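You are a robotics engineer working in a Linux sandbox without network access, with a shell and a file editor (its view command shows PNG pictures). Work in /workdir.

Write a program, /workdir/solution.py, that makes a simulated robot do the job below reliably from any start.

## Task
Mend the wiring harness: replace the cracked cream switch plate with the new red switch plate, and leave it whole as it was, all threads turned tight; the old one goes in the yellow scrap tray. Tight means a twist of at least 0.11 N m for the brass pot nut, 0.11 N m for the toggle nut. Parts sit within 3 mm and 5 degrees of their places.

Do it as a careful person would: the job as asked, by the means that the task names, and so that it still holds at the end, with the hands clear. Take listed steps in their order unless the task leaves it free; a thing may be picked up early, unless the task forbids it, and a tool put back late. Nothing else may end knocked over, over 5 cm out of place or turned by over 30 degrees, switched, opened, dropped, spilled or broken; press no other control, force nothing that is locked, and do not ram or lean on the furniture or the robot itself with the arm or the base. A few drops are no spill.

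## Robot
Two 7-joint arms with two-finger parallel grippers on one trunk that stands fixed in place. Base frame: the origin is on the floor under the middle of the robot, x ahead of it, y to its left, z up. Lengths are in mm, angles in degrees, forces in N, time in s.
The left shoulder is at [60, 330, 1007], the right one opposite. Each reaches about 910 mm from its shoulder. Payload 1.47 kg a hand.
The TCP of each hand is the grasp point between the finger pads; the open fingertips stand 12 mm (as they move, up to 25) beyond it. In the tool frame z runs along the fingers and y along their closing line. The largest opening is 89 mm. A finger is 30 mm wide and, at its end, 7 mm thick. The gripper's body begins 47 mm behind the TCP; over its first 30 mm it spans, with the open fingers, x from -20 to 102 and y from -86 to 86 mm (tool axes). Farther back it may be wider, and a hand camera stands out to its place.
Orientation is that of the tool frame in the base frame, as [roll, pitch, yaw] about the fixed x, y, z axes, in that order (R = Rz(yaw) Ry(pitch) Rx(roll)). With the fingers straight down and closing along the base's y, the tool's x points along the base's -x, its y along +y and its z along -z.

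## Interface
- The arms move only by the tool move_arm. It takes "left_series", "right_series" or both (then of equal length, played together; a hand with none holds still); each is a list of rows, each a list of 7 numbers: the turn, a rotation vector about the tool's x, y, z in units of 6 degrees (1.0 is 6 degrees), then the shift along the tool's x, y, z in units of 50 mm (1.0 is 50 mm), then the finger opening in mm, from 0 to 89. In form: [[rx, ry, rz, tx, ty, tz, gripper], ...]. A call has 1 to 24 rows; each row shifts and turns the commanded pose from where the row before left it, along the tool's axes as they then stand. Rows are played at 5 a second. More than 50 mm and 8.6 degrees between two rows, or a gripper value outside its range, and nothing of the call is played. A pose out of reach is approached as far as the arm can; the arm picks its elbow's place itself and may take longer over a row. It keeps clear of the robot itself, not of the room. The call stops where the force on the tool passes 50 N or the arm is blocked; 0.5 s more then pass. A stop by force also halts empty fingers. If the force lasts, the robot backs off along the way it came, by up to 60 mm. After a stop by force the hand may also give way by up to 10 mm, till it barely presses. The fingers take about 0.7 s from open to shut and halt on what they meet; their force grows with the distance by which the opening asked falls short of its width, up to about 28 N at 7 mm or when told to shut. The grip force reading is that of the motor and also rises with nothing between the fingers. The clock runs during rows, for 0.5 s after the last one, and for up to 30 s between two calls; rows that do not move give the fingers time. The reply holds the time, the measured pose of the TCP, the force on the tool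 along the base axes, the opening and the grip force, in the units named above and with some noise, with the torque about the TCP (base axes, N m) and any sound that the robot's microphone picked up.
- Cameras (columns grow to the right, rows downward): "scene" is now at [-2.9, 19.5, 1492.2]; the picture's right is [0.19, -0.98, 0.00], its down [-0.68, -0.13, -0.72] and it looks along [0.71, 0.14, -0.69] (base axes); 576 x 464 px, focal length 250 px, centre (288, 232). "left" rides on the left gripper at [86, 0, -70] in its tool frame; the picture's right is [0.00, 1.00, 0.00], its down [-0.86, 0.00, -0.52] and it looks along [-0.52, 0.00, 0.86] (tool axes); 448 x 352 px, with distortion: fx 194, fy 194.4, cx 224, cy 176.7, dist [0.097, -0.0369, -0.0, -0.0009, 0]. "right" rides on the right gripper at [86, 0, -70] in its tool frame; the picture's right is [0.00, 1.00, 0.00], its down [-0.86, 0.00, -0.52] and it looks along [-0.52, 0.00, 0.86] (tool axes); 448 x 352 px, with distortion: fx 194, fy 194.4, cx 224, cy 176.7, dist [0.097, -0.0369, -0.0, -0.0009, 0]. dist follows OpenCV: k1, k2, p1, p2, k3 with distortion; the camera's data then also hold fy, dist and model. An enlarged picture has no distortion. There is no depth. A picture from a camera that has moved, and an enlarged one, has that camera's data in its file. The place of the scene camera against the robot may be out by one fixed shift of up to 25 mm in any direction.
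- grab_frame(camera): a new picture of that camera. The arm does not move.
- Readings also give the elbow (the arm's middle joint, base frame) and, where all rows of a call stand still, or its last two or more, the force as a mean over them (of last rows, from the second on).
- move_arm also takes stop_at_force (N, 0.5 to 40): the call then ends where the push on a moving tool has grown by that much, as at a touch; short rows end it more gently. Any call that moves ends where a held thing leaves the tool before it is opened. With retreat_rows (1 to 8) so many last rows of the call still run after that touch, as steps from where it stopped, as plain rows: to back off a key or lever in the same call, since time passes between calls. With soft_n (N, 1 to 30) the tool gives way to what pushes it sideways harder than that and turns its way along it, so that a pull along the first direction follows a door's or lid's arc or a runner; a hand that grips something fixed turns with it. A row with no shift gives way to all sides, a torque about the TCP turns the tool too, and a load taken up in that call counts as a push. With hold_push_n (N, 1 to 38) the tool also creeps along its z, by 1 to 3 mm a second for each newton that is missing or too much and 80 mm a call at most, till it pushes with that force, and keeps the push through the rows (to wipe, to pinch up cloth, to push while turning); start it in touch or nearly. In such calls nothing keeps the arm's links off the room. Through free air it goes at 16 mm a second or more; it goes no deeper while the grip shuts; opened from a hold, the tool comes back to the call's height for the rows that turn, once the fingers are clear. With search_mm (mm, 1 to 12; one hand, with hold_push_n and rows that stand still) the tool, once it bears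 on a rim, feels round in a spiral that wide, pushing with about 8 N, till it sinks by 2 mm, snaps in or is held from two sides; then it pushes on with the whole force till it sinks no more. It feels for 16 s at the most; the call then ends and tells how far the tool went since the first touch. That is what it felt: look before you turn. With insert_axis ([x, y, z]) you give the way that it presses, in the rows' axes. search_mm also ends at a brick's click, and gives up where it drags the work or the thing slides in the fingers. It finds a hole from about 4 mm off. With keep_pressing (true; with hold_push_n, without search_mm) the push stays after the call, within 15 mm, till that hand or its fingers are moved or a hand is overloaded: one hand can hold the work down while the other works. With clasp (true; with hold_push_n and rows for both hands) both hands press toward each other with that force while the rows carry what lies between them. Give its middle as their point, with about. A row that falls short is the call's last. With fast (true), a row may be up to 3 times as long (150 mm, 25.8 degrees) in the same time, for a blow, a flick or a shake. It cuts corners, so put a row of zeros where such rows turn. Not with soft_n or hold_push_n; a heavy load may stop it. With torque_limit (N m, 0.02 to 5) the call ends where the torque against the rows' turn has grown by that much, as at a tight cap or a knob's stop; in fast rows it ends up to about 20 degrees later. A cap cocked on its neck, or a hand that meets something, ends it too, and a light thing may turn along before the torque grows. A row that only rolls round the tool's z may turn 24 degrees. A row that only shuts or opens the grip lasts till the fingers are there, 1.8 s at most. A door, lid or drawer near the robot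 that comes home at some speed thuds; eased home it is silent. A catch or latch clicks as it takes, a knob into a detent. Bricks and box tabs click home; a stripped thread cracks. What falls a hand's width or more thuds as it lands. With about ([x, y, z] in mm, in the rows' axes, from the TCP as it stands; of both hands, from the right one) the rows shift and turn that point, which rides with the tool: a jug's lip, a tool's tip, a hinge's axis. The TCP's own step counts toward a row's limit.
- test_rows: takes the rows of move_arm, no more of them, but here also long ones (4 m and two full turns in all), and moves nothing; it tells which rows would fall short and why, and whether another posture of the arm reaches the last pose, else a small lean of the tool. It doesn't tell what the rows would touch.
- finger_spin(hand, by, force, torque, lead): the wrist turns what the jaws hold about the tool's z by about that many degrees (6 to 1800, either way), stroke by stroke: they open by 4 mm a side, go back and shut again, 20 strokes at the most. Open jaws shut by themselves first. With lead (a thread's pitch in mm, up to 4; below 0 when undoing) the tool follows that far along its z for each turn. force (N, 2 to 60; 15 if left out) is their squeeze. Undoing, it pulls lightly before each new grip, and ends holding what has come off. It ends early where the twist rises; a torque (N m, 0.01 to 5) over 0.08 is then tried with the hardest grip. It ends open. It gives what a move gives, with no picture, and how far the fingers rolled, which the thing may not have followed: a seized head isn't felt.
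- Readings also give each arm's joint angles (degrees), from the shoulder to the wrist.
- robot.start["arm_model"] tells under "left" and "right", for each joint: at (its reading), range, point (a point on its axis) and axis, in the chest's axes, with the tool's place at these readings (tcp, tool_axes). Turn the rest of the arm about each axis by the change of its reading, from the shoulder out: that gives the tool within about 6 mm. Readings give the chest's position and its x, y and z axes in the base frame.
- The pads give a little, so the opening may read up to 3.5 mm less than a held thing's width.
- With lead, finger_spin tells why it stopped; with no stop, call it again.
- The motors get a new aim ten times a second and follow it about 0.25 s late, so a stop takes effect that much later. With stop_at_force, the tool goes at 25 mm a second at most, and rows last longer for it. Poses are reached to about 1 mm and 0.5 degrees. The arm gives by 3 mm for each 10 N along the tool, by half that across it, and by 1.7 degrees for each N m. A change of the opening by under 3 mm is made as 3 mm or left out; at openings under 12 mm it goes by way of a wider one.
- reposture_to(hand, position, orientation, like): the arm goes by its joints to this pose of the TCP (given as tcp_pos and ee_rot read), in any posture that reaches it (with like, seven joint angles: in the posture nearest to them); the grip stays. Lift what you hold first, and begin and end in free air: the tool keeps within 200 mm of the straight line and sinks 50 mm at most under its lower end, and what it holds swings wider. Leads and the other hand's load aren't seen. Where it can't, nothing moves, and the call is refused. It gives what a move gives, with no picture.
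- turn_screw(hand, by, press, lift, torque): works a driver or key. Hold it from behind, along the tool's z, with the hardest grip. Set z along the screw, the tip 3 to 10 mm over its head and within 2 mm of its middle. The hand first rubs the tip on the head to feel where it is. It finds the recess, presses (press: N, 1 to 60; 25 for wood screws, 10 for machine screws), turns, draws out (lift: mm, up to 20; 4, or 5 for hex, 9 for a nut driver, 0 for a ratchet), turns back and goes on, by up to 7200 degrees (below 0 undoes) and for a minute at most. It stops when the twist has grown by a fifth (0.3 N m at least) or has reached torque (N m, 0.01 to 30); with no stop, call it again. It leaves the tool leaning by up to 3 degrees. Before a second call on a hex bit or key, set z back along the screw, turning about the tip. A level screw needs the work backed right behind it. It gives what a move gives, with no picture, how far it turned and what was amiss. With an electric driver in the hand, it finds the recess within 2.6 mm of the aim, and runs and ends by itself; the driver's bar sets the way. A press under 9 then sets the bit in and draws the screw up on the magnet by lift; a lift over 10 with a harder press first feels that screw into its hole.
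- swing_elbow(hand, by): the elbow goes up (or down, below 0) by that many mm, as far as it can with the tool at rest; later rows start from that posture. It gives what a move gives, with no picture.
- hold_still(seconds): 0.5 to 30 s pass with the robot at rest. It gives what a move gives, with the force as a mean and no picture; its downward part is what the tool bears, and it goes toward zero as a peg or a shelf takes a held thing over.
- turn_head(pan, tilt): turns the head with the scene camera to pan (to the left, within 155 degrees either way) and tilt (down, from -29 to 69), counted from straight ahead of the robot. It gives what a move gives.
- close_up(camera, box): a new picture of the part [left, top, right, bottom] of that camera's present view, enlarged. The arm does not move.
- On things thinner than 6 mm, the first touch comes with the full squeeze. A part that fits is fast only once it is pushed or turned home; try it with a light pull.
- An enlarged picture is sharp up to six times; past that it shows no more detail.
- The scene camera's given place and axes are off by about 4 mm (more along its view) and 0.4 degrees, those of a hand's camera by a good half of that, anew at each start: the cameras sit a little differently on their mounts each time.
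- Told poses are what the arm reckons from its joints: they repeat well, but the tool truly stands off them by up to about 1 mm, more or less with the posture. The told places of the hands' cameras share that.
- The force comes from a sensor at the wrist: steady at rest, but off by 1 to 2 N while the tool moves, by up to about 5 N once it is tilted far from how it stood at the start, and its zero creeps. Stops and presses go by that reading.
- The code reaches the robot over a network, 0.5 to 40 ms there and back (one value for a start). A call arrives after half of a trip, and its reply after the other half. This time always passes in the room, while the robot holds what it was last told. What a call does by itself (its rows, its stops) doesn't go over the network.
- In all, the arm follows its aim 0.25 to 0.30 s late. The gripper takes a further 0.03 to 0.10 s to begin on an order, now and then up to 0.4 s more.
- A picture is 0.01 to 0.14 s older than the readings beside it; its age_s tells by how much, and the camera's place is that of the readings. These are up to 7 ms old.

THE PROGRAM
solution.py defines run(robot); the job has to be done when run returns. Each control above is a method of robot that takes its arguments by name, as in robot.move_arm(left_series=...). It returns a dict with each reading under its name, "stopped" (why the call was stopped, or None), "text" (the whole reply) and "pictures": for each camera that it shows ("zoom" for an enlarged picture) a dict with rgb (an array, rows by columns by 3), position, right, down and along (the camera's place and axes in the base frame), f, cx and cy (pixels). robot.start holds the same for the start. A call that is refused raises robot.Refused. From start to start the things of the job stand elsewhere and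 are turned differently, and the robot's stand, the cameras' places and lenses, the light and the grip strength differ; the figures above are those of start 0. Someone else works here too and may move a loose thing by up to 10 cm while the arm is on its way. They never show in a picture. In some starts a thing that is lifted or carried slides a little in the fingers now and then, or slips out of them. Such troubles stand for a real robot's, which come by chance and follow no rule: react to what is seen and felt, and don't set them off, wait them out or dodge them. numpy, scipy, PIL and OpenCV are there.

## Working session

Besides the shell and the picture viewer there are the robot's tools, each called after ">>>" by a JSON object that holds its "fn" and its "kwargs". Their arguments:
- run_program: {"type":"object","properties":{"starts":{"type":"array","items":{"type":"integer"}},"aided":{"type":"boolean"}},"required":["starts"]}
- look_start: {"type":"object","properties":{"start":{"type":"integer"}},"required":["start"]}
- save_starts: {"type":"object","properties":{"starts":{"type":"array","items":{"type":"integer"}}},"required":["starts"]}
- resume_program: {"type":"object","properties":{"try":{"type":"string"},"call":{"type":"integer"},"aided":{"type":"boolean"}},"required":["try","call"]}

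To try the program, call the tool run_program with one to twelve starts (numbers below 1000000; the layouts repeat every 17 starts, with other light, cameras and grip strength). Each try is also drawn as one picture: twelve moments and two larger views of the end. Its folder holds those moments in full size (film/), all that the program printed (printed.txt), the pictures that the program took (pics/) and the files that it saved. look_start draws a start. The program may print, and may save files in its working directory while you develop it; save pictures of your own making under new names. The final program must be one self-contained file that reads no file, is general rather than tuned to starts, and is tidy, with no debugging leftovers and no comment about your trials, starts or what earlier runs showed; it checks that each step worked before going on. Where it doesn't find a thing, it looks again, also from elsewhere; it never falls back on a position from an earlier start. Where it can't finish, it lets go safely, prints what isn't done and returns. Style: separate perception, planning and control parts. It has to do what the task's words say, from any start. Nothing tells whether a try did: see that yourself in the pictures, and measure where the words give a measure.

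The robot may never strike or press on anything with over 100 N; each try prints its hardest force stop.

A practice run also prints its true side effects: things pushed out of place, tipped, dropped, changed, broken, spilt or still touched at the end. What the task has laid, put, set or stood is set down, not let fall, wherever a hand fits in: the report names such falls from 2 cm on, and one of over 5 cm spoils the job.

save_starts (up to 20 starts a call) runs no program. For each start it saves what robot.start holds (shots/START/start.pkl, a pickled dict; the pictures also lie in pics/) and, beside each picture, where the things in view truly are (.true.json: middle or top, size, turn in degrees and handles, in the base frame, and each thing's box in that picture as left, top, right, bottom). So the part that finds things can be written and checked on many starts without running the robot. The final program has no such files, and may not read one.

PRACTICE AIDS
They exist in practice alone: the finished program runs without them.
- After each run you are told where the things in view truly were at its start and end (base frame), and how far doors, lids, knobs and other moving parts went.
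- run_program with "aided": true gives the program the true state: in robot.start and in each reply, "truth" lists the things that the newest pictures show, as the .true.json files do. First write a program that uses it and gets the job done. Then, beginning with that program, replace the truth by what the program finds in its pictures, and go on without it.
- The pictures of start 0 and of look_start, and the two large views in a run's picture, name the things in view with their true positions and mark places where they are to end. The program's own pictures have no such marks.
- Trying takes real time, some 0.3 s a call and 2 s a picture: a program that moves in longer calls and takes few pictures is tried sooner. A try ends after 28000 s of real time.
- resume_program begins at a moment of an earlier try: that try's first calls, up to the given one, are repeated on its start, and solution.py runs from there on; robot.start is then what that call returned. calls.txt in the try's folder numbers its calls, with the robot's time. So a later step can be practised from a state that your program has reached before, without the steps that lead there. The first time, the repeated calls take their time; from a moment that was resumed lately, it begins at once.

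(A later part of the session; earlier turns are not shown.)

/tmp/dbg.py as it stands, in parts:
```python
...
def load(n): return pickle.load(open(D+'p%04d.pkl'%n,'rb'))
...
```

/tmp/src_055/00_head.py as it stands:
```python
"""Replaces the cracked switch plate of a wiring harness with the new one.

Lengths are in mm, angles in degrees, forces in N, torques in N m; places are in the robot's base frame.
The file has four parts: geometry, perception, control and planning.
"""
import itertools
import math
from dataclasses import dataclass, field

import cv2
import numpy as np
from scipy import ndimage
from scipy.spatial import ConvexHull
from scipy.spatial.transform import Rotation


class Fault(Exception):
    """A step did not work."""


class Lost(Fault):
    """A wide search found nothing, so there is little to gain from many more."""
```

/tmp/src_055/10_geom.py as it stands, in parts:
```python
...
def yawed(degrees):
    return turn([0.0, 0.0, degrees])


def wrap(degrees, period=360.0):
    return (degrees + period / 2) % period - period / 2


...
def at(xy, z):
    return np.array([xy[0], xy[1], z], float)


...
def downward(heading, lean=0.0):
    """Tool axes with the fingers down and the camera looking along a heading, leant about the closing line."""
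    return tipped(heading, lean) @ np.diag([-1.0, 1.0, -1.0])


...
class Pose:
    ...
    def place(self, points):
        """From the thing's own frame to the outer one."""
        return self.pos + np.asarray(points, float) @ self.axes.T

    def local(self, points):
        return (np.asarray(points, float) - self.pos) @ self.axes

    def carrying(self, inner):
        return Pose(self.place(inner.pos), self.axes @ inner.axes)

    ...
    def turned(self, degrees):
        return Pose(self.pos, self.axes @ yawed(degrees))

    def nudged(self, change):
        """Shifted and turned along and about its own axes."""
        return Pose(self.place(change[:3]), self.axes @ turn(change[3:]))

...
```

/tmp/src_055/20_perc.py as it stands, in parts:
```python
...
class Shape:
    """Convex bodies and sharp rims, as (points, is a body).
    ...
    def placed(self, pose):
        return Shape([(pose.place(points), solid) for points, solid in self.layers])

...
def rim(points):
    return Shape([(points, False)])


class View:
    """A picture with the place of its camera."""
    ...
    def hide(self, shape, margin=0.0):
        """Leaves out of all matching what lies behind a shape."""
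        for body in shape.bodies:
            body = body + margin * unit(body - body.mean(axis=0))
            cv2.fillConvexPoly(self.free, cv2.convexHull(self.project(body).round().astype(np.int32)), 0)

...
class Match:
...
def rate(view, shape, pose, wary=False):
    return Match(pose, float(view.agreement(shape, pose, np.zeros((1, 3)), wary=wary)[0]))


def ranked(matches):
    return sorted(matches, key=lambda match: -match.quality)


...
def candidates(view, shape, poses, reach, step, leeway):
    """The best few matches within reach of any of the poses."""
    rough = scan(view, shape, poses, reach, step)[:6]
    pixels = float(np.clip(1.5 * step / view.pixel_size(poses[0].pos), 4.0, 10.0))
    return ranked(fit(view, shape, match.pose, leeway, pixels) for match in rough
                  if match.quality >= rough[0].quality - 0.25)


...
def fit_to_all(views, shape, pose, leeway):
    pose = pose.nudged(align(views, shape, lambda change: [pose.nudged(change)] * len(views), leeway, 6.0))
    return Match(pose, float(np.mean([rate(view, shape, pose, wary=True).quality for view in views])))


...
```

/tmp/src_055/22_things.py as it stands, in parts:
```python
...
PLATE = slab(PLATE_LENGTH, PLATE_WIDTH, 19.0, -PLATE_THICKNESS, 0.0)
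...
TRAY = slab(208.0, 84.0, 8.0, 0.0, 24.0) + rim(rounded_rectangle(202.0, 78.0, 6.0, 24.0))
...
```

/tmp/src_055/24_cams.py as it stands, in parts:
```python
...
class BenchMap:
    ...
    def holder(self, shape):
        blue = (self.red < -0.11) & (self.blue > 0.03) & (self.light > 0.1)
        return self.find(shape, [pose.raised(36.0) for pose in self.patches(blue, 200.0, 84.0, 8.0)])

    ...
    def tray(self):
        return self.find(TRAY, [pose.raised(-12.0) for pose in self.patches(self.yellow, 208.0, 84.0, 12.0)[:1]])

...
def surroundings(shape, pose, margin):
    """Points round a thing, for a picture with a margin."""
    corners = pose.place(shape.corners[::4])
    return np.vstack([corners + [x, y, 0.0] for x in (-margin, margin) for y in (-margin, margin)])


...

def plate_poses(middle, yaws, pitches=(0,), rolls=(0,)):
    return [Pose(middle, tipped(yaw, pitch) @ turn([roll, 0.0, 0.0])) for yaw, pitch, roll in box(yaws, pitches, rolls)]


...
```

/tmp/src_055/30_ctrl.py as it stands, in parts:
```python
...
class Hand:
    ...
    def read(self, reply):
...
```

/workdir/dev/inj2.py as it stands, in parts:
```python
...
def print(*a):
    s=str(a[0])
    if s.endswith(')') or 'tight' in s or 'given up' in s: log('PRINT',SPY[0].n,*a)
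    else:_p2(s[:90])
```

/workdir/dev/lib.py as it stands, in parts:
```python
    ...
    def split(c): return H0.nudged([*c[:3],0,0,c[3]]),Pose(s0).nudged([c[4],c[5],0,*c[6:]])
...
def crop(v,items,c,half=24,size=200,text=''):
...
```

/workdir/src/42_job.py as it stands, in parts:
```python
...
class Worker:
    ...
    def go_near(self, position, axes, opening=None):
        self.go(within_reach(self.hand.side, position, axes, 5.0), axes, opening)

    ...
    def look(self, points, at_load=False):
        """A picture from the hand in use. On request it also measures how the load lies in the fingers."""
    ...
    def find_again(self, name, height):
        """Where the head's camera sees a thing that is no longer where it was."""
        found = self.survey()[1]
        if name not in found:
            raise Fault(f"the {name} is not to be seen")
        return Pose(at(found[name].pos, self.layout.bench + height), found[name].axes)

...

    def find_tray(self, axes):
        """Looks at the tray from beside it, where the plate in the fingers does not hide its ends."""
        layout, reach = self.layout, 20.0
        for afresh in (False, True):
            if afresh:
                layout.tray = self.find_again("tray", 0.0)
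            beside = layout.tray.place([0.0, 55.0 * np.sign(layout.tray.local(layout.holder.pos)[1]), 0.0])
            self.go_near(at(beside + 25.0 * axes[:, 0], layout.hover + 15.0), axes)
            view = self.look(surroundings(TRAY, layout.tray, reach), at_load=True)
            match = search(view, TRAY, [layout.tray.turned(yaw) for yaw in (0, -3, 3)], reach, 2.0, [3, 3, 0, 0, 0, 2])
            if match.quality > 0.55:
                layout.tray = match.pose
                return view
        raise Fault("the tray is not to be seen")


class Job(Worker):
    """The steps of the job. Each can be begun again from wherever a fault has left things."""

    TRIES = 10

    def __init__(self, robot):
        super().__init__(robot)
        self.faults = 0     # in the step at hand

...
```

View /tmp/m.png

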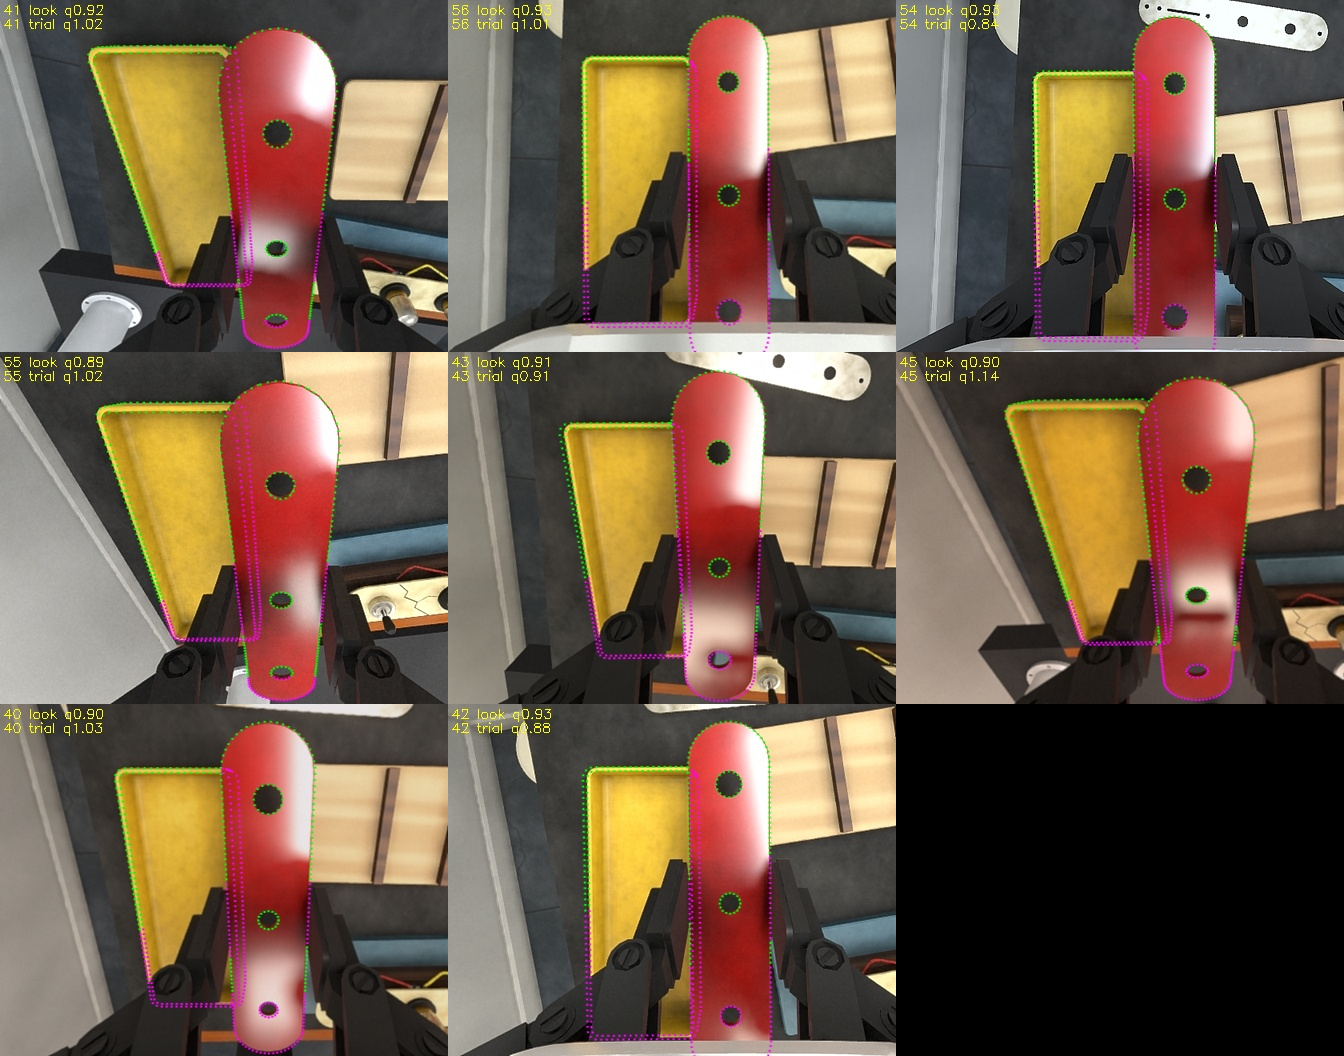

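```bash
cd /workdir; python3 - <<'E'
import re
J='src/42_job.py';s=open(J).read()
a=s.index('    def find_tray(self, axes):');b=s.index('class Job(Worker):')
s=s[:a]+'''    def find_tray(self, axes):
        """Looks at the tray past the plate in the fingers: from beside it for its end, from above for its sides."""
        layout = self.layout
        for afresh in (False, True):
            if afresh:
                layout.tray = self.find_again("tray", 0.0)
            beside, views = layout.tray.place([0.0, 70.0 * np.sign(layout.tray.local(layout.holder.pos)[1]), 0.0]), []
            for position in (beside + 30.0 * axes[:, 0], layout.tray.pos):
                self.go_near(at(position, layout.hover + 15.0), axes)
                views.append(self.look(surroundings(TRAY, layout.tray, 20.0), at_load=True))
            match = locate_tray(views, layout.tray)
            if match.quality > 0.55:
                layout.tray = match.pose
                return
        raise Fault("the tray is not to be seen")


'''+s[b:];open(J,'w').write(s)
C='src/24_cams.py';s=open(C).read()
k='def plate_poses('
s=s.replace(k,'''def locate_tray(views, rough):
    """Where the tray stands near a rough pose, by pictures that each show only some of its rim."""
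    leeway, poses = [3, 3, 0, 0, 0, 2], [rough.turned(yaw) for yaw in (0, -3, 3)]
    starts = [match.pose for view in views for match in candidates(view, TRAY, poses, 20.0, 2.0, leeway)]
    pose = ranked(fit_to_all(views, TRAY, start, leeway) for start in starts)[0].pose
    return Match(pose, float(np.mean([rate(view, TRAY, pose).quality for view in views])))


'''+k,1);open(C,'w').write(s)
E
awk 'length>120{print FILENAME": "FNR": "length}' src/*.py
cat > /tmp/dbg5.py <<'E'
import sys,pickle,re,time
exec(''.join(open('/workdir/src/'+f).read() for f in ['00_head.py','10_geom.py','20_perc.py','22_things.py','24_cams.py']))
np.set_printoptions(precision=1,suppress=True)
rng=np.random.default_rng(0)
for s in (106,85,96,100,86,81,82,78):
    D=f'/workdir/runs/056_start{s}/';L=open(D+'log.txt').read().split('\n');ns=[];n=0
    for ln in L:
        m=re.match(r'(\d+) pic',ln)
        if m:n=int(m.group(1))
        if 'SEE trial' in ln: ns.append(n)
    for g in range(0,len(ns),4):
        views=[]
        for n in (ns[g+3],ns[g]):
            p=pickle.load(open(D+'p%04d.pkl'%n,'rb'));e=pickle.load(open(D+'e%04d.pkl'%n,'rb'));v=View(p);v.eye=Pose(*e['eye']);v.free=np.unpackbits(e['free'])[:v.free.size].reshape(v.free.shape);views.append(v)
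            v.hide(PLATE.placed(Pose(*e['tool']).carrying(Pose(np.array([0,0,17.]),downward(0).T))) if 0 else Shape())
        t=[t for t in p['truth'] if t['name']=='yellow scrap tray'][0];T=Pose(at(t['centre'],900.),yawed(t['yaw']+90));row=[];t0=time.time()
        for k in range(5):
            m=locate_tray(views,T.nudged([*rng.uniform(-10,10,2),0,0,0,rng.uniform(-2,2)]));row.append('%s%.0f/%.2f'%(T.local(m.pose.pos)[:2],wrap(m.pose.yaw-T.yaw),m.quality))
        dt=(time.time()-t0)/5;far=[]
        for d in ([40,0],[-40,0],[0,35],[0,-35],[60,50],[-70,-20]):
            m=locate_tray(views,T.nudged([*d,0,0,0,0]));far.append('%.2f'%m.quality)
        print(s,' '.join(row),'| moved:',' '.join(far),'%.1fs'%dt,flush=True)
E
python3 /tmp/dbg5.py
```

```text
106 [-1.7  1.3]0/0.98 [-1.7  1.3]0/0.98 [-1.7  1.3]0/0.98 [-1.7  1.3]0/0.98 [-1.7  1.3]0/0.98 | moved: 0.80 0.63 0.29 0.53 0.16 0.46 1.0s
106 [-1.6  1.4]-0/0.98 [-1.6  1.4]-0/0.98 [-1.6  1.4]-0/0.98 [-1.6  1.4]-0/0.98 [-1.6  1.4]-0/0.98 | moved: 0.57 0.72 0.42 0.48 0.29 0.69 0.9s
85 [0.8 0.1]0/0.92 [0.8 0. ]0/0.92 [0.8 0.1]0/0.92 [0.8 0. ]0/0.92 [0.8 0. ]0/0.92 | moved: 0.67 0.54 0.46 0.32 0.22 0.27 0.7s
96 [-0.4 -0.8]0/0.77 [-0.4 -0.8]0/0.77 [-0.4 -0.7]0/0.77 [-0.4 -0.7]0/0.77 [-0.4 -0.7]0/0.77 | moved: 0.58 0.43 0.25 0.29 0.25 0.19 0.8s
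100 [-1.1  1.2]0/0.97 [-1.1  1.2]0/0.97 [-1.1  1.2]0/0.97 [-1.1  1.2]0/0.97 [-1.1  1.2]0/0.97 | moved: 0.69 0.48 0.38 0.41 0.17 0.37 0.8s
86 [ 0.1 -0.3]-0/0.89 [ 0.1 -0.3]-0/0.88 [ 0.1 -0.3]-0/0.88 [ 0.1 -0.3]-0/0.88 [ 0.1 -0.3]-0/0.88 | moved: 0.64 0.56 0.31 0.38 0.18 0.32 0.7s
81 [ 0.1 -0.1]0/0.97 [ 0.1 -0.1]0/0.97 [ 0.1 -0.1]0/0.97 [ 0.1 -0.1]0/0.97 [ 0.1 -0.1]0/0.97 | moved: 0.73 0.57 0.34 0.46 0.34 0.51 1.0s
81 [-0.  -0.2]0/0.97 [-0.  -0.2]0/0.97 [-0.  -0.2]0/0.97 [-0.  -0.2]0/0.97 [-0.  -0.2]0/0.97 | moved: 0.64 0.77 0.33 0.46 0.10 0.75 1.1s
82 [ 0.5 -2. ]-0/0.83 [ 0.5 -2. ]-0/0.83 [ 0.5 -2. ]-0/0.83 [ 0.5 -2. ]-0/0.83 [ 0.5 -2. ]-0/0.83 | moved: 0.62 0.50 0.29 0.36 0.21 0.31 0.8s
78 [-0.4  0.2]1/0.86 [-0.4  0.2]1/0.86 [-0.4  0.2]1/0.86 [-0.4  0.2]1/0.86 [-0.4  0.1]1/0.86 | moved: 0.62 0.53 0.56 0.30 0.12 0.23 0.8s
```

```bash
cd /workdir; python3 - <<'E'
C='src/24_cams.py';s=open(C).read()
old=s[s.index('def locate_tray'):s.index('def plate_poses(')]
new='''def locate_tray(views, rough):
    """Where the tray stands near a rough pose, by pictures that each show only some of its rim."""
    leeway, poses = [3, 3, 0, 0, 0, 2], [rough.turned(yaw) for yaw in (0, -3, 3)]
    starts = [match.pose for view in views for match in candidates(view, TRAY, poses, 20.0, 2.0, leeway)]
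    return ranked(fit_to_all(views, TRAY, start, leeway) for start in starts)[0]


'''
open(C,'w').write(s.replace(old,new))
E
sed -i 's/for k in range(5)/for k in range(2)/; s/\[60,50\],\[-70,-20\]/[60,50],[-70,-20],[75,0],[-95,0]/' /tmp/dbg5.py; python3 /tmp/dbg5.py
```

```text
106 [-1.7  1.3]0/0.95 [-1.7  1.3]0/0.95 | moved: 0.60 0.41 0.39 0.56 0.10 0.27 0.57 0.25 0.3s
106 [-1.6  1.4]-0/0.94 [-1.6  1.4]-0/0.94 | moved: 0.33 0.54 0.49 0.54 0.16 0.48 0.26 0.45 0.3s
85 [0.8 0.1]0/0.89 [0.8 0.1]0/0.89 | moved: 0.43 0.32 0.46 0.38 0.17 0.10 0.43 -0.00 0.3s
96 [-0.4 -0.7]0/0.73 [-0.4 -0.7]0/0.73 | moved: 0.36 0.23 0.23 0.33 0.19 0.04 0.36 -0.00 0.3s
100 [-1.1  1.2]0/0.94 [-1.1  1.2]0/0.94 | moved: 0.46 0.26 0.43 0.48 0.09 0.23 0.44 0.16 0.3s
86 [ 0.1 -0.3]-0/0.88 [ 0.1 -0.3]-0/0.88 | moved: 0.46 0.32 0.34 0.42 0.11 0.15 0.46 0.07 0.3s
81 [ 0.1 -0.1]0/0.93 [ 0.1 -0.1]0/0.93 | moved: 0.58 0.35 0.40 0.53 0.24 0.31 0.57 0.24 0.3s
81 [-0.  -0.2]0/0.93 [-0.  -0.2]0/0.93 | moved: 0.43 0.62 0.40 0.52 0.01 0.60 0.32 0.52 0.3s
82 [ 0.5 -2. ]-0/0.82 [ 0.5 -2. ]-0/0.83 | moved: 0.43 0.27 0.34 0.42 0.17 0.14 0.44 0.06 0.3s
78 [-0.4  0.2]1/0.82 [-0.4  0.2]1/0.82 | moved: 0.43 0.33 0.52 0.35 0.09 0.07 0.38 -0.00 0.3s
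```

```bash
cd /workdir; python3 - <<'E'
J='src/42_job.py';s=open(J).read()
old=s[s.index('    def find_tray(self, axes):'):s.index('class Job(Worker):')]
new=old.replace('for afresh in (False, True):','for afresh, enough in ((False, 0.65), (True, 0.45)):').replace('match.quality > 0.55','match.quality > enough')
open(J,'w').write(s.replace(old,new));print(new)
E
dev/build.sh final; python3 dev/lint.py; awk 'length>120{print FILENAME": "FNR": "length}' src/*.py; cp solution.py /tmp/solution_057.py; rm -rf /tmp/src_057 __pycache__; cp -r src /tmp/src_057; grep -c "truth\|pickle\|open(" solution.py; ls runs | sed 's/.*start//' | sort -n | uniq | tr '\n' ' '; echo; ls shots 2>/dev/null | sort -n | tr '\n' ' '; python3 -c "
print([(s,s%17) for s in (204,208,219,209,210,211,214,215,216,217,218,205,206,207,212,213,220)])"
```

```text
    def find_tray(self, axes):
        """Looks at the tray past the plate in the fingers: from beside it for its end, from above for its sides."""
        layout = self.layout
        for afresh, enough in ((False, 0.65), (True, 0.45)):
            if afresh:
                layout.tray = self.find_again("tray", 0.0)
            beside, views = layout.tray.place([0.0, 70.0 * np.sign(layout.tray.local(layout.holder.pos)[1]), 0.0]), []
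            for position in (beside + 30.0 * axes[:, 0], layout.tray.pos):
                self.go_near(at(position, layout.hover + 15.0), axes)
                views.append(self.look(surroundings(TRAY, layout.tray, 20.0), at_load=True))
            match = locate_tray(views, layout.tray)
            if match.quality > enough:
                layout.tray = match.pose
                return
        raise Fault("the tray is not to be seen")



unused []
move 868 undefined ['ROW_SHIFT', 'ROW_TURN'] unused []
travel 890 undefined ['ROW_SHIFT'] unused []
rise 914 undefined ['ROW_SHIFT'] unused []
roll_by 960 undefined ['ROW_ROLL'] unused []
unknowns 676 undefined ['level', 'shift'] unused []
poses 679 undefined ['unknowns', 'views'] unused []
merit 1314 undefined ['self', 'plate'] unused []
0
0 1 2 3 4 5 6 7 9 10 11 12 13 14 15 16 17 18 19 20 21 22 23 24 25 26 27 28 29 30 31 32 33 34 35 36 37 38 39 40 41 42 43 44 45 46 47 48 49 50 51 52 53 54 55 56 57 58 59 60 61 62 63 64 65 66 67 68 69 70 71 72 73 74 75 76 77 78 79 80 81 82 83 84 85 86 87 88 89 90 91 92 93 94 95 96 97 98 99 100 105 106 111 122 128 139 145 
0 1 2 3 4 5 6 7 8 9 10 11 12 13 14 15 16 [(204, 0), (208, 4), (219, 15), (209, 5), (210, 6), (211, 7), (214, 10), (215, 11), (216, 12), (217, 13), (218, 14), (205, 1), (206, 2), (207, 3), (212, 8), (213, 9), (220, 16)]
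```

>>> {"fn": "run_program", "kwargs": {"starts": [204,208,219,209,210,211,214,215,216,217,218,205], "aided": false}}

```text
start 204: the program ran to its end; ended at 1155 s after 757 calls; force stops 0; side effects: none; picture: runs/057_start204/film.png
truly, at the start (base frame, mm): new red switch plate middle [706.0, 0.0, 916.0], turned -79.0 degrees; black dress washer middle [590.0, -10.0, 946.0], turned -90.0 degrees; black dress washer middle [590.0, -64.0, 946.0], turned -90.0 degrees; dome knob middle [590.0, -10.0, 964.0], turned -90.0 degrees; dome knob middle [590.0, -64.0, 964.0], turned -90.0 degrees; toggle nut middle [590.0, 46.0, 947.0], turned -90.0 degrees; cracked cream switch plate middle [590.0, -10.0, 943.0], turned -90.0 degrees; scrap top [636.0, 183.0, 904.0], turned -88.0 degrees; yellow scrap tray middle [636.0, 183.0, 912.0], turned -88.0 degrees; harness holder middle [590.0, -10.0, 935.0], turned -90.0 degrees; peg board middle [652.0, -188.0, 910.0], turned -90.0 degrees
truly, at the end (base frame, mm): new red switch plate middle [588.0, -11.0, 943.0], turned -90.0 degrees; black dress washer middle [588.0, -10.0, 946.0], turned -107.0 degrees; black dress washer middle [588.0, -64.0, 946.0], turned -114.0 degrees; brass pot nut middle [588.0, -11.0, 951.0], turned -85.0 degrees; dome knob middle [588.0, -11.0, 964.0], turned -90.0 degrees; dome knob middle [588.0, -65.0, 964.0], turned -90.0 degrees; toggle nut middle [588.0, 45.0, 947.0], turned -90.0 degrees; cracked cream switch plate middle [638.0, 182.0, 905.0], turned 3.0 degrees; scrap top [636.0, 183.0, 904.0], turned -88.0 degrees
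truly, parts that move: cleaner lid turns from 0 (shut) to 105 (open) degrees: -0 at the start, -0 to -0 on the way, -0 at the end; buffing wheel turns from 0 (shut) to 360 (open) degrees: 0 at the start, 0 to 0 on the way, 0 at the end
brass pot nut: tight with 0.22 N m
brass pot nut: tight with 0.19 N m
toggle nut: tight with 0.23 N m
Done.

start 208: the program ran to its end; ended at 1250 s after 790 calls; force stops 0; side effects: none; picture: runs/057_start208/film.png
truly, at the start (base frame, mm): new red switch plate middle [590.0, -75.0, 916.0], turned -78.0 degrees; black dress washer middle [490.0, -60.0, 946.0], turned -90.0 degrees; black dress washer middle [490.0, -114.0, 946.0], turned -90.0 degrees; brass pot nut middle [490.0, -60.0, 951.0], turned -90.0 degrees; dome knob middle [490.0, -60.0, 964.0], turned -90.0 degrees; brass pot nut middle [490.0, -114.0, 951.0], turned -90.0 degrees; dome knob middle [490.0, -114.0, 964.0], turned -90.0 degrees; toggle nut middle [490.0, -4.0, 947.0], turned -90.0 degrees; cracked cream switch plate middle [490.0, -60.0, 943.0], turned -90.0 degrees; scrap top [536.0, 127.0, 904.0], turned -77.0 degrees; harness holder middle [490.0, -60.0, 935.0], turned -90.0 degrees; yellow scrap tray middle [536.0, 127.0, 912.0], turned -77.0 degrees; peg board middle [552.0, -238.0, 910.0], turned -90.0 degrees; plate rest middle [616.0, -69.0, 907.0], turned -78.0 degrees
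truly, at the end (base frame, mm): new red switch plate middle [490.0, -60.0, 943.0], turned -90.0 degrees; black dress washer middle [490.0, -59.0, 946.0], turned -89.0 degrees; black dress washer middle [490.0, -113.0, 946.0], turned -91.0 degrees; brass pot nut middle [490.0, -59.0, 951.0], turned -83.0 degrees; dome knob middle [490.0, -59.0, 964.0], turned -90.0 degrees; dome knob middle [490.0, -113.0, 964.0], turned -90.0 degrees; toggle nut middle [490.0, -3.0, 947.0], turned -87.0 degrees; cracked cream switch plate middle [537.0, 129.0, 905.0], turned 13.0 degrees; scrap top [536.0, 127.0, 904.0], turned -77.0 degrees; peg board middle [552.0, -238.0, 910.0], turned -90.0 degrees; yellow scrap tray middle [536.0, 127.0, 912.0], turned -77.0 degrees
truly, parts that move: buffer power key slides from 0 (shut) to 2 (open) mm: -0 at the start, -0 to -0 on the way, -0 at the end
fit the new plate: the new plate does not go down its post
fit the new plate: the new plate does not go down its post
brass pot nut: tight with 0.21 N m
brass pot nut: tight with 0.20 N m
put back a toggle nut: it slipped out of the fingers
toggle nut: tight with 0.24 N m
Done.

start 219: the program ran to its end; ended at 1235 s after 800 calls; force stops 0; side effects: none; picture: runs/057_start219/film.png
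truly, at the start (base frame, mm): new red switch plate middle [611.0, 51.0, 916.0], turned -93.0 degrees; black dress washer middle [490.0, 40.0, 946.0], turned -90.0 degrees; black dress washer middle [490.0, -14.0, 946.0], turned -90.0 degrees; dome knob middle [490.0, 40.0, 964.0], turned -90.0 degrees; dome knob middle [490.0, -14.0, 964.0], turned -90.0 degrees; toggle nut middle [490.0, 96.0, 947.0], turned -90.0 degrees; cracked cream switch plate middle [490.0, 40.0, 943.0], turned -90.0 degrees; scrap top [548.0, 230.0, 904.0], turned -100.0 degrees; harness holder middle [490.0, 40.0, 935.0], turned -90.0 degrees; yellow scrap tray middle [548.0, 230.0, 912.0], turned -100.0 degrees; peg board middle [552.0, -138.0, 910.0], turned -90.0 degrees; plate rest middle [637.0, 49.0, 907.0], turned -93.0 degrees
truly, at the end (base frame, mm): new red switch plate middle [488.0, 35.0, 943.0], turned -90.0 degrees; black dress washer middle [487.0, 34.0, 946.0], turned -102.0 degrees; black dress washer middle [487.0, -19.0, 946.0], turned -91.0 degrees; brass pot nut middle [487.0, 35.0, 951.0], turned -90.0 degrees; dome knob middle [487.0, 35.0, 964.0], turned -87.0 degrees; dome knob middle [487.0, -19.0, 964.0], turned -90.0 degrees; toggle nut middle [488.0, 91.0, 947.0], turned -88.0 degrees; cracked cream switch plate middle [548.0, 233.0, 905.0], turned -9.0 degrees; scrap top [548.0, 231.0, 904.0], turned -100.0 degrees; yellow scrap tray middle [548.0, 231.0, 912.0], turned -100.0 degrees; peg board middle [552.0, -138.0, 910.0], turned -90.0 degrees
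truly, parts that move: buffing wheel turns from 0 (shut) to 360 (open) degrees: 0 at the start, 0 to 0 on the way, 0 at the end; cleaner start key slides from 0 (shut) to 2 (open) mm: -0 at the start, -0 to -0 on the way, -0 at the end; cleaner lid turns from 0 (shut) to 105 (open) degrees: -0 at the start, -0 to -0 on the way, -0 at the end
brass pot nut: tight with 0.19 N m
brass pot nut: tight with 0.19 N m
toggle nut: tight with 0.20 N m
put back a knob: the knob does not go down its post
Done.

start 209: the program ran to its end; ended at 1121 s after 742 calls; force stops 0; side effects: none; picture: runs/057_start209/film.png
truly, at the start (base frame, mm): new red switch plate middle [656.0, -102.0, 916.0], turned -100.0 degrees; black dress washer middle [540.0, -110.0, 946.0], turned -90.0 degrees; black dress washer middle [540.0, -164.0, 946.0], turned -90.0 degrees; brass pot nut middle [540.0, -110.0, 951.0], turned -90.0 degrees; dome knob middle [540.0, -110.0, 964.0], turned -90.0 degrees; brass pot nut middle [540.0, -164.0, 951.0], turned -90.0 degrees; dome knob middle [540.0, -164.0, 964.0], turned -90.0 degrees; toggle nut middle [540.0, -54.0, 947.0], turned -90.0 degrees; cracked cream switch plate middle [540.0, -110.0, 943.0], turned -90.0 degrees; scrap top [598.0, 76.0, 904.0], turned -104.0 degrees; yellow scrap tray middle [598.0, 76.0, 912.0], turned -104.0 degrees; harness holder middle [540.0, -110.0, 935.0], turned -90.0 degrees; peg board middle [602.0, -288.0, 910.0], turned -90.0 degrees
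truly, at the end (base frame, mm): new red switch plate middle [539.0, -111.0, 943.0], turned -90.0 degrees; black dress washer middle [539.0, -112.0, 946.0], turned -92.0 degrees; black dress washer middle [538.0, -165.0, 946.0], turned -92.0 degrees; brass pot nut middle [538.0, -111.0, 951.0], turned -87.0 degrees; dome knob middle [538.0, -111.0, 964.0], turned -90.0 degrees; brass pot nut middle [538.0, -165.0, 951.0], turned -53.0 degrees; dome knob middle [538.0, -165.0, 964.0], turned -90.0 degrees; toggle nut middle [538.0, -55.0, 947.0], turned -86.0 degrees; cracked cream switch plate middle [597.0, 75.0, 905.0], turned -14.0 degrees; scrap top [598.0, 76.0, 904.0], turned -104.0 degrees; peg board middle [602.0, -288.0, 910.0], turned -90.0 degrees; harness holder middle [538.0, -111.0, 935.0], turned -90.0 degrees
brass pot nut: tight with 0.20 N m
brass pot nut: tight with 0.19 N m
toggle nut: tight with 0.26 N m
Done.

start 210: the program ran to its end; ended at 1197 s after 782 calls; force stops 0; side effects: none; picture: runs/057_start210/film.png
truly, at the start (base frame, mm): new red switch plate middle [744.0, -71.0, 916.0], turned -83.0 degrees; black dress washer middle [640.0, -60.0, 946.0], turned -90.0 degrees; black dress washer middle [640.0, -114.0, 946.0], turned -90.0 degrees; dome knob middle [640.0, -60.0, 964.0], turned -90.0 degrees; dome knob middle [640.0, -114.0, 964.0], turned -90.0 degrees; toggle nut middle [640.0, -4.0, 947.0], turned -90.0 degrees; cracked cream switch plate middle [640.0, -60.0, 943.0], turned -90.0 degrees; scrap top [702.0, 116.0, 904.0], turned -90.0 degrees; harness holder middle [640.0, -60.0, 935.0], turned -90.0 degrees; yellow scrap tray middle [702.0, 116.0, 912.0], turned -90.0 degrees
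truly, at the end (base frame, mm): new red switch plate middle [640.0, -61.0, 943.0], turned -90.0 degrees; black dress washer middle [639.0, -61.0, 946.0], turned -84.0 degrees; brass pot nut middle [640.0, -61.0, 951.0], turned -86.0 degrees; dome knob middle [640.0, -61.0, 964.0], turned -90.0 degrees; dome knob middle [640.0, -115.0, 964.0], turned -90.0 degrees; toggle nut middle [640.0, -5.0, 947.0], turned -145.0 degrees; cracked cream switch plate middle [702.0, 115.0, 905.0], turned 180.0 degrees; scrap top [702.0, 116.0, 904.0], turned -90.0 degrees
truly, parts that move: buffing wheel turns from 0 (shut) to 360 (open) degrees: 0 at the start, 0 to 0 on the way, 0 at the end
brass pot nut: tight with 0.23 N m
brass pot nut: tight with 0.21 N m
toggle nut: tight with 0.19 N m
Done.

start 211: the program ran to its end; ended at 1126 s after 746 calls; force stops 0; side effects: none; picture: runs/057_start211/film.png
truly, at the start (base frame, mm): new red switch plate middle [584.0, -108.0, 916.0], turned -92.0 degrees; black dress washer middle [490.0, -110.0, 946.0], turned -90.0 degrees; black dress washer middle [490.0, -164.0, 946.0], turned -90.0 degrees; dome knob middle [490.0, -110.0, 964.0], turned -90.0 degrees; dome knob middle [490.0, -164.0, 964.0], turned -90.0 degrees; toggle nut middle [490.0, -54.0, 947.0], turned -90.0 degrees; cracked cream switch plate middle [490.0, -110.0, 943.0], turned -90.0 degrees; scrap top [542.0, 75.0, 904.0], turned -91.0 degrees; harness holder middle [490.0, -110.0, 935.0], turned -90.0 degrees; peg board middle [552.0, -288.0, 910.0], turned -90.0 degrees; plate rest middle [610.0, -109.0, 907.0], turned -92.0 degrees; yellow scrap tray middle [542.0, 75.0, 912.0], turned -91.0 degrees
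truly, at the end (base frame, mm): new red switch plate middle [489.0, -109.0, 943.0], turned -90.0 degrees; black dress washer middle [488.0, -109.0, 946.0], turned -106.0 degrees; black dress washer middle [488.0, -163.0, 946.0], turned -91.0 degrees; brass pot nut middle [488.0, -109.0, 951.0], turned -88.0 degrees; dome knob middle [488.0, -109.0, 964.0], turned -91.0 degrees; dome knob middle [488.0, -163.0, 964.0], turned -90.0 degrees; toggle nut middle [489.0, -53.0, 947.0], turned -86.0 degrees; cracked cream switch plate middle [542.0, 76.0, 905.0], turned -1.0 degrees; scrap top [542.0, 75.0, 904.0], turned -91.0 degrees; peg board middle [552.0, -288.0, 910.0], turned -90.0 degrees; harness holder middle [488.0, -109.0, 935.0], turned -90.0 degrees
truly, parts that move: buffer power key slides from 0 (shut) to 2 (open) mm: -0 at the start, -0 to -0 on the way, -0 at the end; cleaner lid turns from 0 (shut) to 105 (open) degrees: -0 at the start, -0 to -0 on the way, -0 at the end; buffing wheel turns from 0 (shut) to 360 (open) degrees: 0 at the start, 0 to 0 on the way, 0 at the end
brass pot nut: tight with 0.19 N m
brass pot nut: tight with 0.18 N m
toggle nut: tight with 0.21 N m
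Done.

start 214: the program ran to its end; ended at 1280 s after 828 calls; force stops 0; side effects: none; picture: runs/057_start214/film.png
truly, at the start (base frame, mm): new red switch plate middle [676.0, -65.0, 916.0], turned -91.0 degrees; black dress washer middle [540.0, -60.0, 946.0], turned -90.0 degrees; black dress washer middle [540.0, -114.0, 946.0], turned -90.0 degrees; dome knob middle [540.0, -60.0, 964.0], turned -90.0 degrees; dome knob middle [540.0, -114.0, 964.0], turned -90.0 degrees; toggle nut middle [540.0, -4.0, 947.0], turned -90.0 degrees; cracked cream switch plate middle [540.0, -60.0, 943.0], turned -90.0 degrees; scrap top [630.0, 130.0, 904.0], turned -100.0 degrees; harness holder middle [540.0, -60.0, 935.0], turned -90.0 degrees; peg board middle [602.0, -238.0, 910.0], turned -90.0 degrees; yellow scrap tray middle [630.0, 130.0, 912.0], turned -100.0 degrees
truly, at the end (base frame, mm): new red switch plate middle [540.0, -59.0, 943.0], turned -90.0 degrees; black dress washer middle [540.0, -59.0, 946.0], turned -91.0 degrees; black dress washer middle [540.0, -114.0, 946.0], turned -91.0 degrees; brass pot nut middle [540.0, -59.0, 951.0], turned -88.0 degrees; dome knob middle [540.0, -59.0, 964.0], turned -90.0 degrees; dome knob middle [540.0, -113.0, 964.0], turned 163.0 degrees; toggle nut middle [540.0, -3.0, 947.0], turned -90.0 degrees; cracked cream switch plate middle [632.0, 128.0, 905.0], turned -10.0 degrees; scrap top [630.0, 130.0, 904.0], turned -100.0 degrees; peg board middle [602.0, -238.0, 910.0], turned -90.0 degrees
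truly, parts that move: buffing wheel turns from 0 (shut) to 360 (open) degrees: 0 at the start, 0 to 0 on the way, 0 at the end; cleaner lid turns from 0 (shut) to 105 (open) degrees: -0 at the start, -0 to -0 on the way, -0 at the end
take off a knob: it slipped out of the fingers
brass pot nut: tight with 0.18 N m
brass pot nut: tight with 0.20 N m
toggle nut: tight with 0.25 N m
Done.

start 215: the program ran to its end; ended at 1148 s after 754 calls; force stops 0; side effects: none; picture: runs/057_start215/film.png
truly, at the start (base frame, mm): new red switch plate middle [703.0, -54.0, 916.0], turned -78.0 degrees; black dress washer middle [590.0, -60.0, 946.0], turned -90.0 degrees; black dress washer middle [590.0, -114.0, 946.0], turned -90.0 degrees; dome knob middle [590.0, -60.0, 964.0], turned -90.0 degrees; dome knob middle [590.0, -114.0, 964.0], turned -90.0 degrees; toggle nut middle [590.0, -4.0, 947.0], turned -90.0 degrees; cracked cream switch plate middle [590.0, -60.0, 943.0], turned -90.0 degrees; scrap top [682.0, 133.0, 904.0], turned -86.0 degrees; harness holder middle [590.0, -60.0, 935.0], turned -90.0 degrees; peg board middle [652.0, -238.0, 910.0], turned -90.0 degrees; yellow scrap tray middle [682.0, 133.0, 912.0], turned -86.0 degrees
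truly, at the end (base frame, mm): new red switch plate middle [587.0, -61.0, 943.0], turned -90.0 degrees; black dress washer middle [587.0, -61.0, 946.0], turned -90.0 degrees; black dress washer middle [587.0, -116.0, 946.0], turned -116.0 degrees; brass pot nut middle [587.0, -61.0, 951.0], turned -86.0 degrees; dome knob middle [587.0, -61.0, 964.0], turned -90.0 degrees; dome knob middle [587.0, -115.0, 964.0], turned -97.0 degrees; toggle nut middle [587.0, -5.0, 947.0], turned -88.0 degrees; cracked cream switch plate middle [684.0, 133.0, 905.0], turned 4.0 degrees; scrap top [682.0, 133.0, 904.0], turned -86.0 degrees
truly, parts that move: buffing wheel turns from 0 (shut) to 360 (open) degrees: 0 at the start, 0 to 0 on the way, 0 at the end; cleaner lid turns from 0 (shut) to 105 (open) degrees: -0 at the start, -0 to -0 on the way, -0 at the end
brass pot nut: tight with 0.20 N m
brass pot nut: tight with 0.21 N m
toggle nut: tight with 0.21 N m
Done.

start 216: the program ran to its end; ended at 1383 s after 871 calls; force stops 0; side effects: none; picture: runs/057_start216/film.png
truly, at the start (base frame, mm): new red switch plate middle [652.0, -17.0, 916.0], turned -77.0 degrees; black dress washer middle [540.0, -10.0, 946.0], turned -90.0 degrees; black dress washer middle [540.0, -64.0, 946.0], turned -90.0 degrees; dome knob middle [540.0, -10.0, 964.0], turned -90.0 degrees; dome knob middle [540.0, -64.0, 964.0], turned -90.0 degrees; toggle nut middle [540.0, 46.0, 947.0], turned -90.0 degrees; cracked cream switch plate middle [540.0, -10.0, 943.0], turned -90.0 degrees; scrap top [624.0, 157.0, 904.0], turned -91.0 degrees; harness holder middle [540.0, -10.0, 935.0], turned -90.0 degrees; peg board middle [602.0, -188.0, 910.0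], turned -90.0 degrees; yellow scrap tray middle [624.0, 157.0, 912.0], turned -91.0 degrees
truly, at the end (base frame, mm): new red switch plate middle [537.0, -11.0, 943.0], turned -91.0 degrees; black dress washer middle [537.0, -11.0, 946.0], turned -89.0 degrees; black dress washer middle [537.0, -65.0, 946.0], turned -82.0 degrees; brass pot nut middle [537.0, -11.0, 951.0], turned -87.0 degrees; dome knob middle [537.0, -11.0, 964.0], turned -172.0 degrees; dome knob middle [536.0, -65.0, 964.0], turned -77.0 degrees; toggle nut middle [537.0, 45.0, 947.0], turned -86.0 degrees; cracked cream switch plate middle [626.0, 158.0, 905.0], turned -1.0 degrees; scrap top [624.0, 157.0, 904.0], turned -91.0 degrees
truly, parts that move: buffing wheel turns from 0 (shut) to 360 (open) degrees: 0 at the start, 0 to 0 on the way, 0 at the end; cleaner lid turns from 0 (shut) to 105 (open) degrees: -0 at the start, -0 to -0 on the way, -0 at the end
take off a knob: it slipped out of the fingers
take off a knob: the fingers closed to 0.0 mm where 19 mm were expected
put back a brass pot nut: the brass pot nut does not go down its post
brass pot nut: tight with 0.19 N m
brass pot nut: tight with 0.20 N m
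toggle nut: tight with 0.22 N m
Done.

start 217: the program ran to its end; ended at 1150 s after 762 calls; force stops 0; side effects: none; picture: runs/057_start217/film.png
truly, at the start (base frame, mm): new red switch plate middle [554.0, -119.0, 916.0], turned -80.0 degrees; black dress washer middle [440.0, -110.0, 946.0], turned -90.0 degrees; black dress washer middle [440.0, -164.0, 946.0], turned -90.0 degrees; dome knob middle [440.0, -110.0, 964.0], turned -90.0 degrees; dome knob middle [440.0, -164.0, 964.0], turned -90.0 degrees; toggle nut middle [440.0, -54.0, 947.0], turned -90.0 degrees; cracked cream switch plate middle [440.0, -110.0, 943.0], turned -90.0 degrees; scrap top [505.0, 73.0, 904.0], turned -93.0 degrees; harness holder middle [440.0, -110.0, 935.0], turned -90.0 degrees; peg board middle [502.0, -288.0, 910.0], turned -90.0 degrees; yellow scrap tray middle [505.0, 73.0, 912.0], turned -93.0 degrees; plate rest middle [579.0, -114.0, 907.0], turned -80.0 degrees
truly, at the end (base frame, mm): new red switch plate middle [440.0, -111.0, 943.0], turned -91.0 degrees; black dress washer middle [440.0, -111.0, 946.0], turned -91.0 degrees; black dress washer middle [439.0, -164.0, 946.0], turned -95.0 degrees; brass pot nut middle [440.0, -111.0, 951.0], turned -88.0 degrees; dome knob middle [440.0, -111.0, 964.0], turned -109.0 degrees; dome knob middle [440.0, -165.0, 964.0], turned -90.0 degrees; toggle nut middle [440.0, -55.0, 947.0], turned -87.0 degrees; cracked cream switch plate middle [507.0, 75.0, 905.0], turned -2.0 degrees; scrap top [505.0, 73.0, 904.0], turned -93.0 degrees; peg board middle [502.0, -288.0, 910.0], turned -90.0 degrees; harness holder middle [440.0, -111.0, 935.0], turned -90.0 degrees
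truly, parts that move: buffing wheel turns from 0 (shut) to 360 (open) degrees: 0 at the start, 0 to 0 on the way, 0 at the end; cleaner lid turns from 0 (shut) to 105 (open) degrees: -0 at the start, -0 to -0 on the way, -0 at the end
brass pot nut: tight with 0.18 N m
brass pot nut: tight with 0.21 N m
toggle nut: tight with 0.19 N m
Done.

start 218: the program ran to its end; ended at 1207 s after 796 calls; force stops 0; side effects: none; picture: runs/057_start218/film.png
truly, at the start (base frame, mm): new red switch plate middle [709.0, -159.0, 916.0], turned -93.0 degrees; black dress washer middle [590.0, -160.0, 946.0], turned -90.0 degrees; black dress washer middle [590.0, -214.0, 946.0], turned -90.0 degrees; dome knob middle [590.0, -160.0, 964.0], turned -90.0 degrees; brass pot nut middle [590.0, -214.0, 951.0], turned -90.0 degrees; dome knob middle [590.0, -214.0, 964.0], turned -90.0 degrees; toggle nut middle [590.0, -104.0, 947.0], turned -90.0 degrees; cracked cream switch plate middle [590.0, -160.0, 943.0], turned -90.0 degrees; scrap top [681.0, 30.0, 904.0], turned -91.0 degrees; harness holder middle [590.0, -160.0, 935.0], turned -90.0 degrees; yellow scrap tray middle [681.0, 30.0, 912.0], turned -91.0 degrees
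truly, at the end (base frame, mm): new red switch plate middle [590.0, -159.0, 943.0], turned -90.0 degrees; black dress washer middle [590.0, -160.0, 946.0], turned -91.0 degrees; black dress washer middle [590.0, -214.0, 946.0], turned -76.0 degrees; brass pot nut middle [590.0, -159.0, 951.0], turned -88.0 degrees; dome knob middle [590.0, -159.0, 964.0], turned -90.0 degrees; brass pot nut middle [590.0, -213.0, 951.0], turned -45.0 degrees; dome knob middle [590.0, -213.0, 964.0], turned 138.0 degrees; toggle nut middle [590.0, -103.0, 947.0], turned -87.0 degrees; cracked cream switch plate middle [682.0, 31.0, 905.0], turned -2.0 degrees; scrap top [681.0, 30.0, 904.0], turned -91.0 degrees
truly, parts that move: buffing wheel turns from 0 (shut) to 360 (open) degrees: 0 at the start, 0 to 0 on the way, 0 at the end
brass pot nut: tight with 0.19 N m
brass pot nut: tight with 0.19 N m
toggle nut: tight with 0.21 N m
put back a knob: it slipped out of the fingers
Done.

start 205: the program ran to its end; ended at 1121 s after 739 calls; force stops 0; side effects: none; picture: runs/057_start205/film.png
truly, at the start (base frame, mm): new red switch plate middle [553.0, -14.0, 916.0], turned -85.0 degrees; black dress washer middle [440.0, -10.0, 946.0], turned -90.0 degrees; black dress washer middle [440.0, -64.0, 946.0], turned -90.0 degrees; dome knob middle [440.0, -10.0, 964.0], turned -90.0 degrees; dome knob middle [440.0, -64.0, 964.0], turned -90.0 degrees; toggle nut middle [440.0, 46.0, 947.0], turned -90.0 degrees; cracked cream switch plate middle [440.0, -10.0, 943.0], turned -90.0 degrees; scrap top [529.0, 167.0, 904.0], turned -83.0 degrees; peg board middle [502.0, -188.0, 910.0], turned -90.0 degrees; harness holder middle [440.0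, -10.0, 935.0], turned -90.0 degrees; yellow scrap tray middle [529.0, 167.0, 912.0], turned -83.0 degrees; plate rest middle [579.0, -11.0, 907.0], turned -85.0 degrees
truly, at the end (base frame, mm): new red switch plate middle [438.0, -10.0, 943.0], turned -90.0 degrees; black dress washer middle [438.0, -9.0, 946.0], turned -102.0 degrees; black dress washer middle [439.0, -63.0, 946.0], turned -104.0 degrees; brass pot nut middle [438.0, -10.0, 951.0], turned -90.0 degrees; dome knob middle [438.0, -10.0, 964.0], turned -90.0 degrees; brass pot nut middle [438.0, -64.0, 951.0], turned -90.0 degrees; dome knob middle [438.0, -64.0, 964.0], turned -90.0 degrees; toggle nut middle [438.0, 46.0, 947.0], turned -88.0 degrees; cracked cream switch plate middle [528.0, 168.0, 905.0], turned 8.0 degrees; scrap top [529.0, 167.0, 904.0], turned -83.0 degrees; peg board middle [502.0, -188.0, 910.0], turned -90.0 degrees; yellow scrap tray middle [529.0, 167.0, 912.0], turned -83.0 degrees
truly, parts that move: cleaner start key slides from 0 (shut) to 2 (open) mm: -0 at the start, -0 to -0 on the way, -0 at the end; buffer power key slides from 0 (shut) to 2 (open) mm: -0 at the start, -0 to -0 on the way, -0 at the end
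brass pot nut: tight with 0.20 N m
brass pot nut: tight with 0.19 N m
toggle nut: tight with 0.30 N m
Done.
```

```bash
cd /workdir; cmp solution.py runs/057_start205/solution.py && echo "solution.py = file that ran"; grep -n "print(" solution.py; grep -n -i "start [0-9]\|trial\|debug\|earlier run\|truth" solution.py; python3 -c "
from PIL import Image,ImageDraw
import glob
S=(208,214,216,218)
W=Image.new('RGB',(448*3,300*len(S)))
for r,s in enumerate(S):
    z=sorted(glob.glob(f'runs/057_start{s}/pics/*_zoom.png'))
    a=Image.open(z[-1]).convert('RGB').resize((382,300));W.paste(a,(0,300*r))
    f=Image.open(sorted(glob.glob(f'runs/057_start{s}/film/*.png'))[-1]).convert('RGB')
    W.paste(f.resize((480,300)),(384,300*r));W.paste(f.crop((230,140,430,265)).resize((480,300),Image.LANCZOS),(864,300*r))
    ImageDraw.Draw(W).text((4,300*r+4),str(s),fill=(0,255,0))
W.save('/tmp/m.png')"
```

```text
solution.py = file that ran
1773:        print("Not done: " + "; ".join(name for name, _, _ in steps) if steps else "Done.")
1784:                print(f"{name}: {fault}")
1958:            print(f"{part.name}: tight with {driver.run_down():.2f} N m")
```

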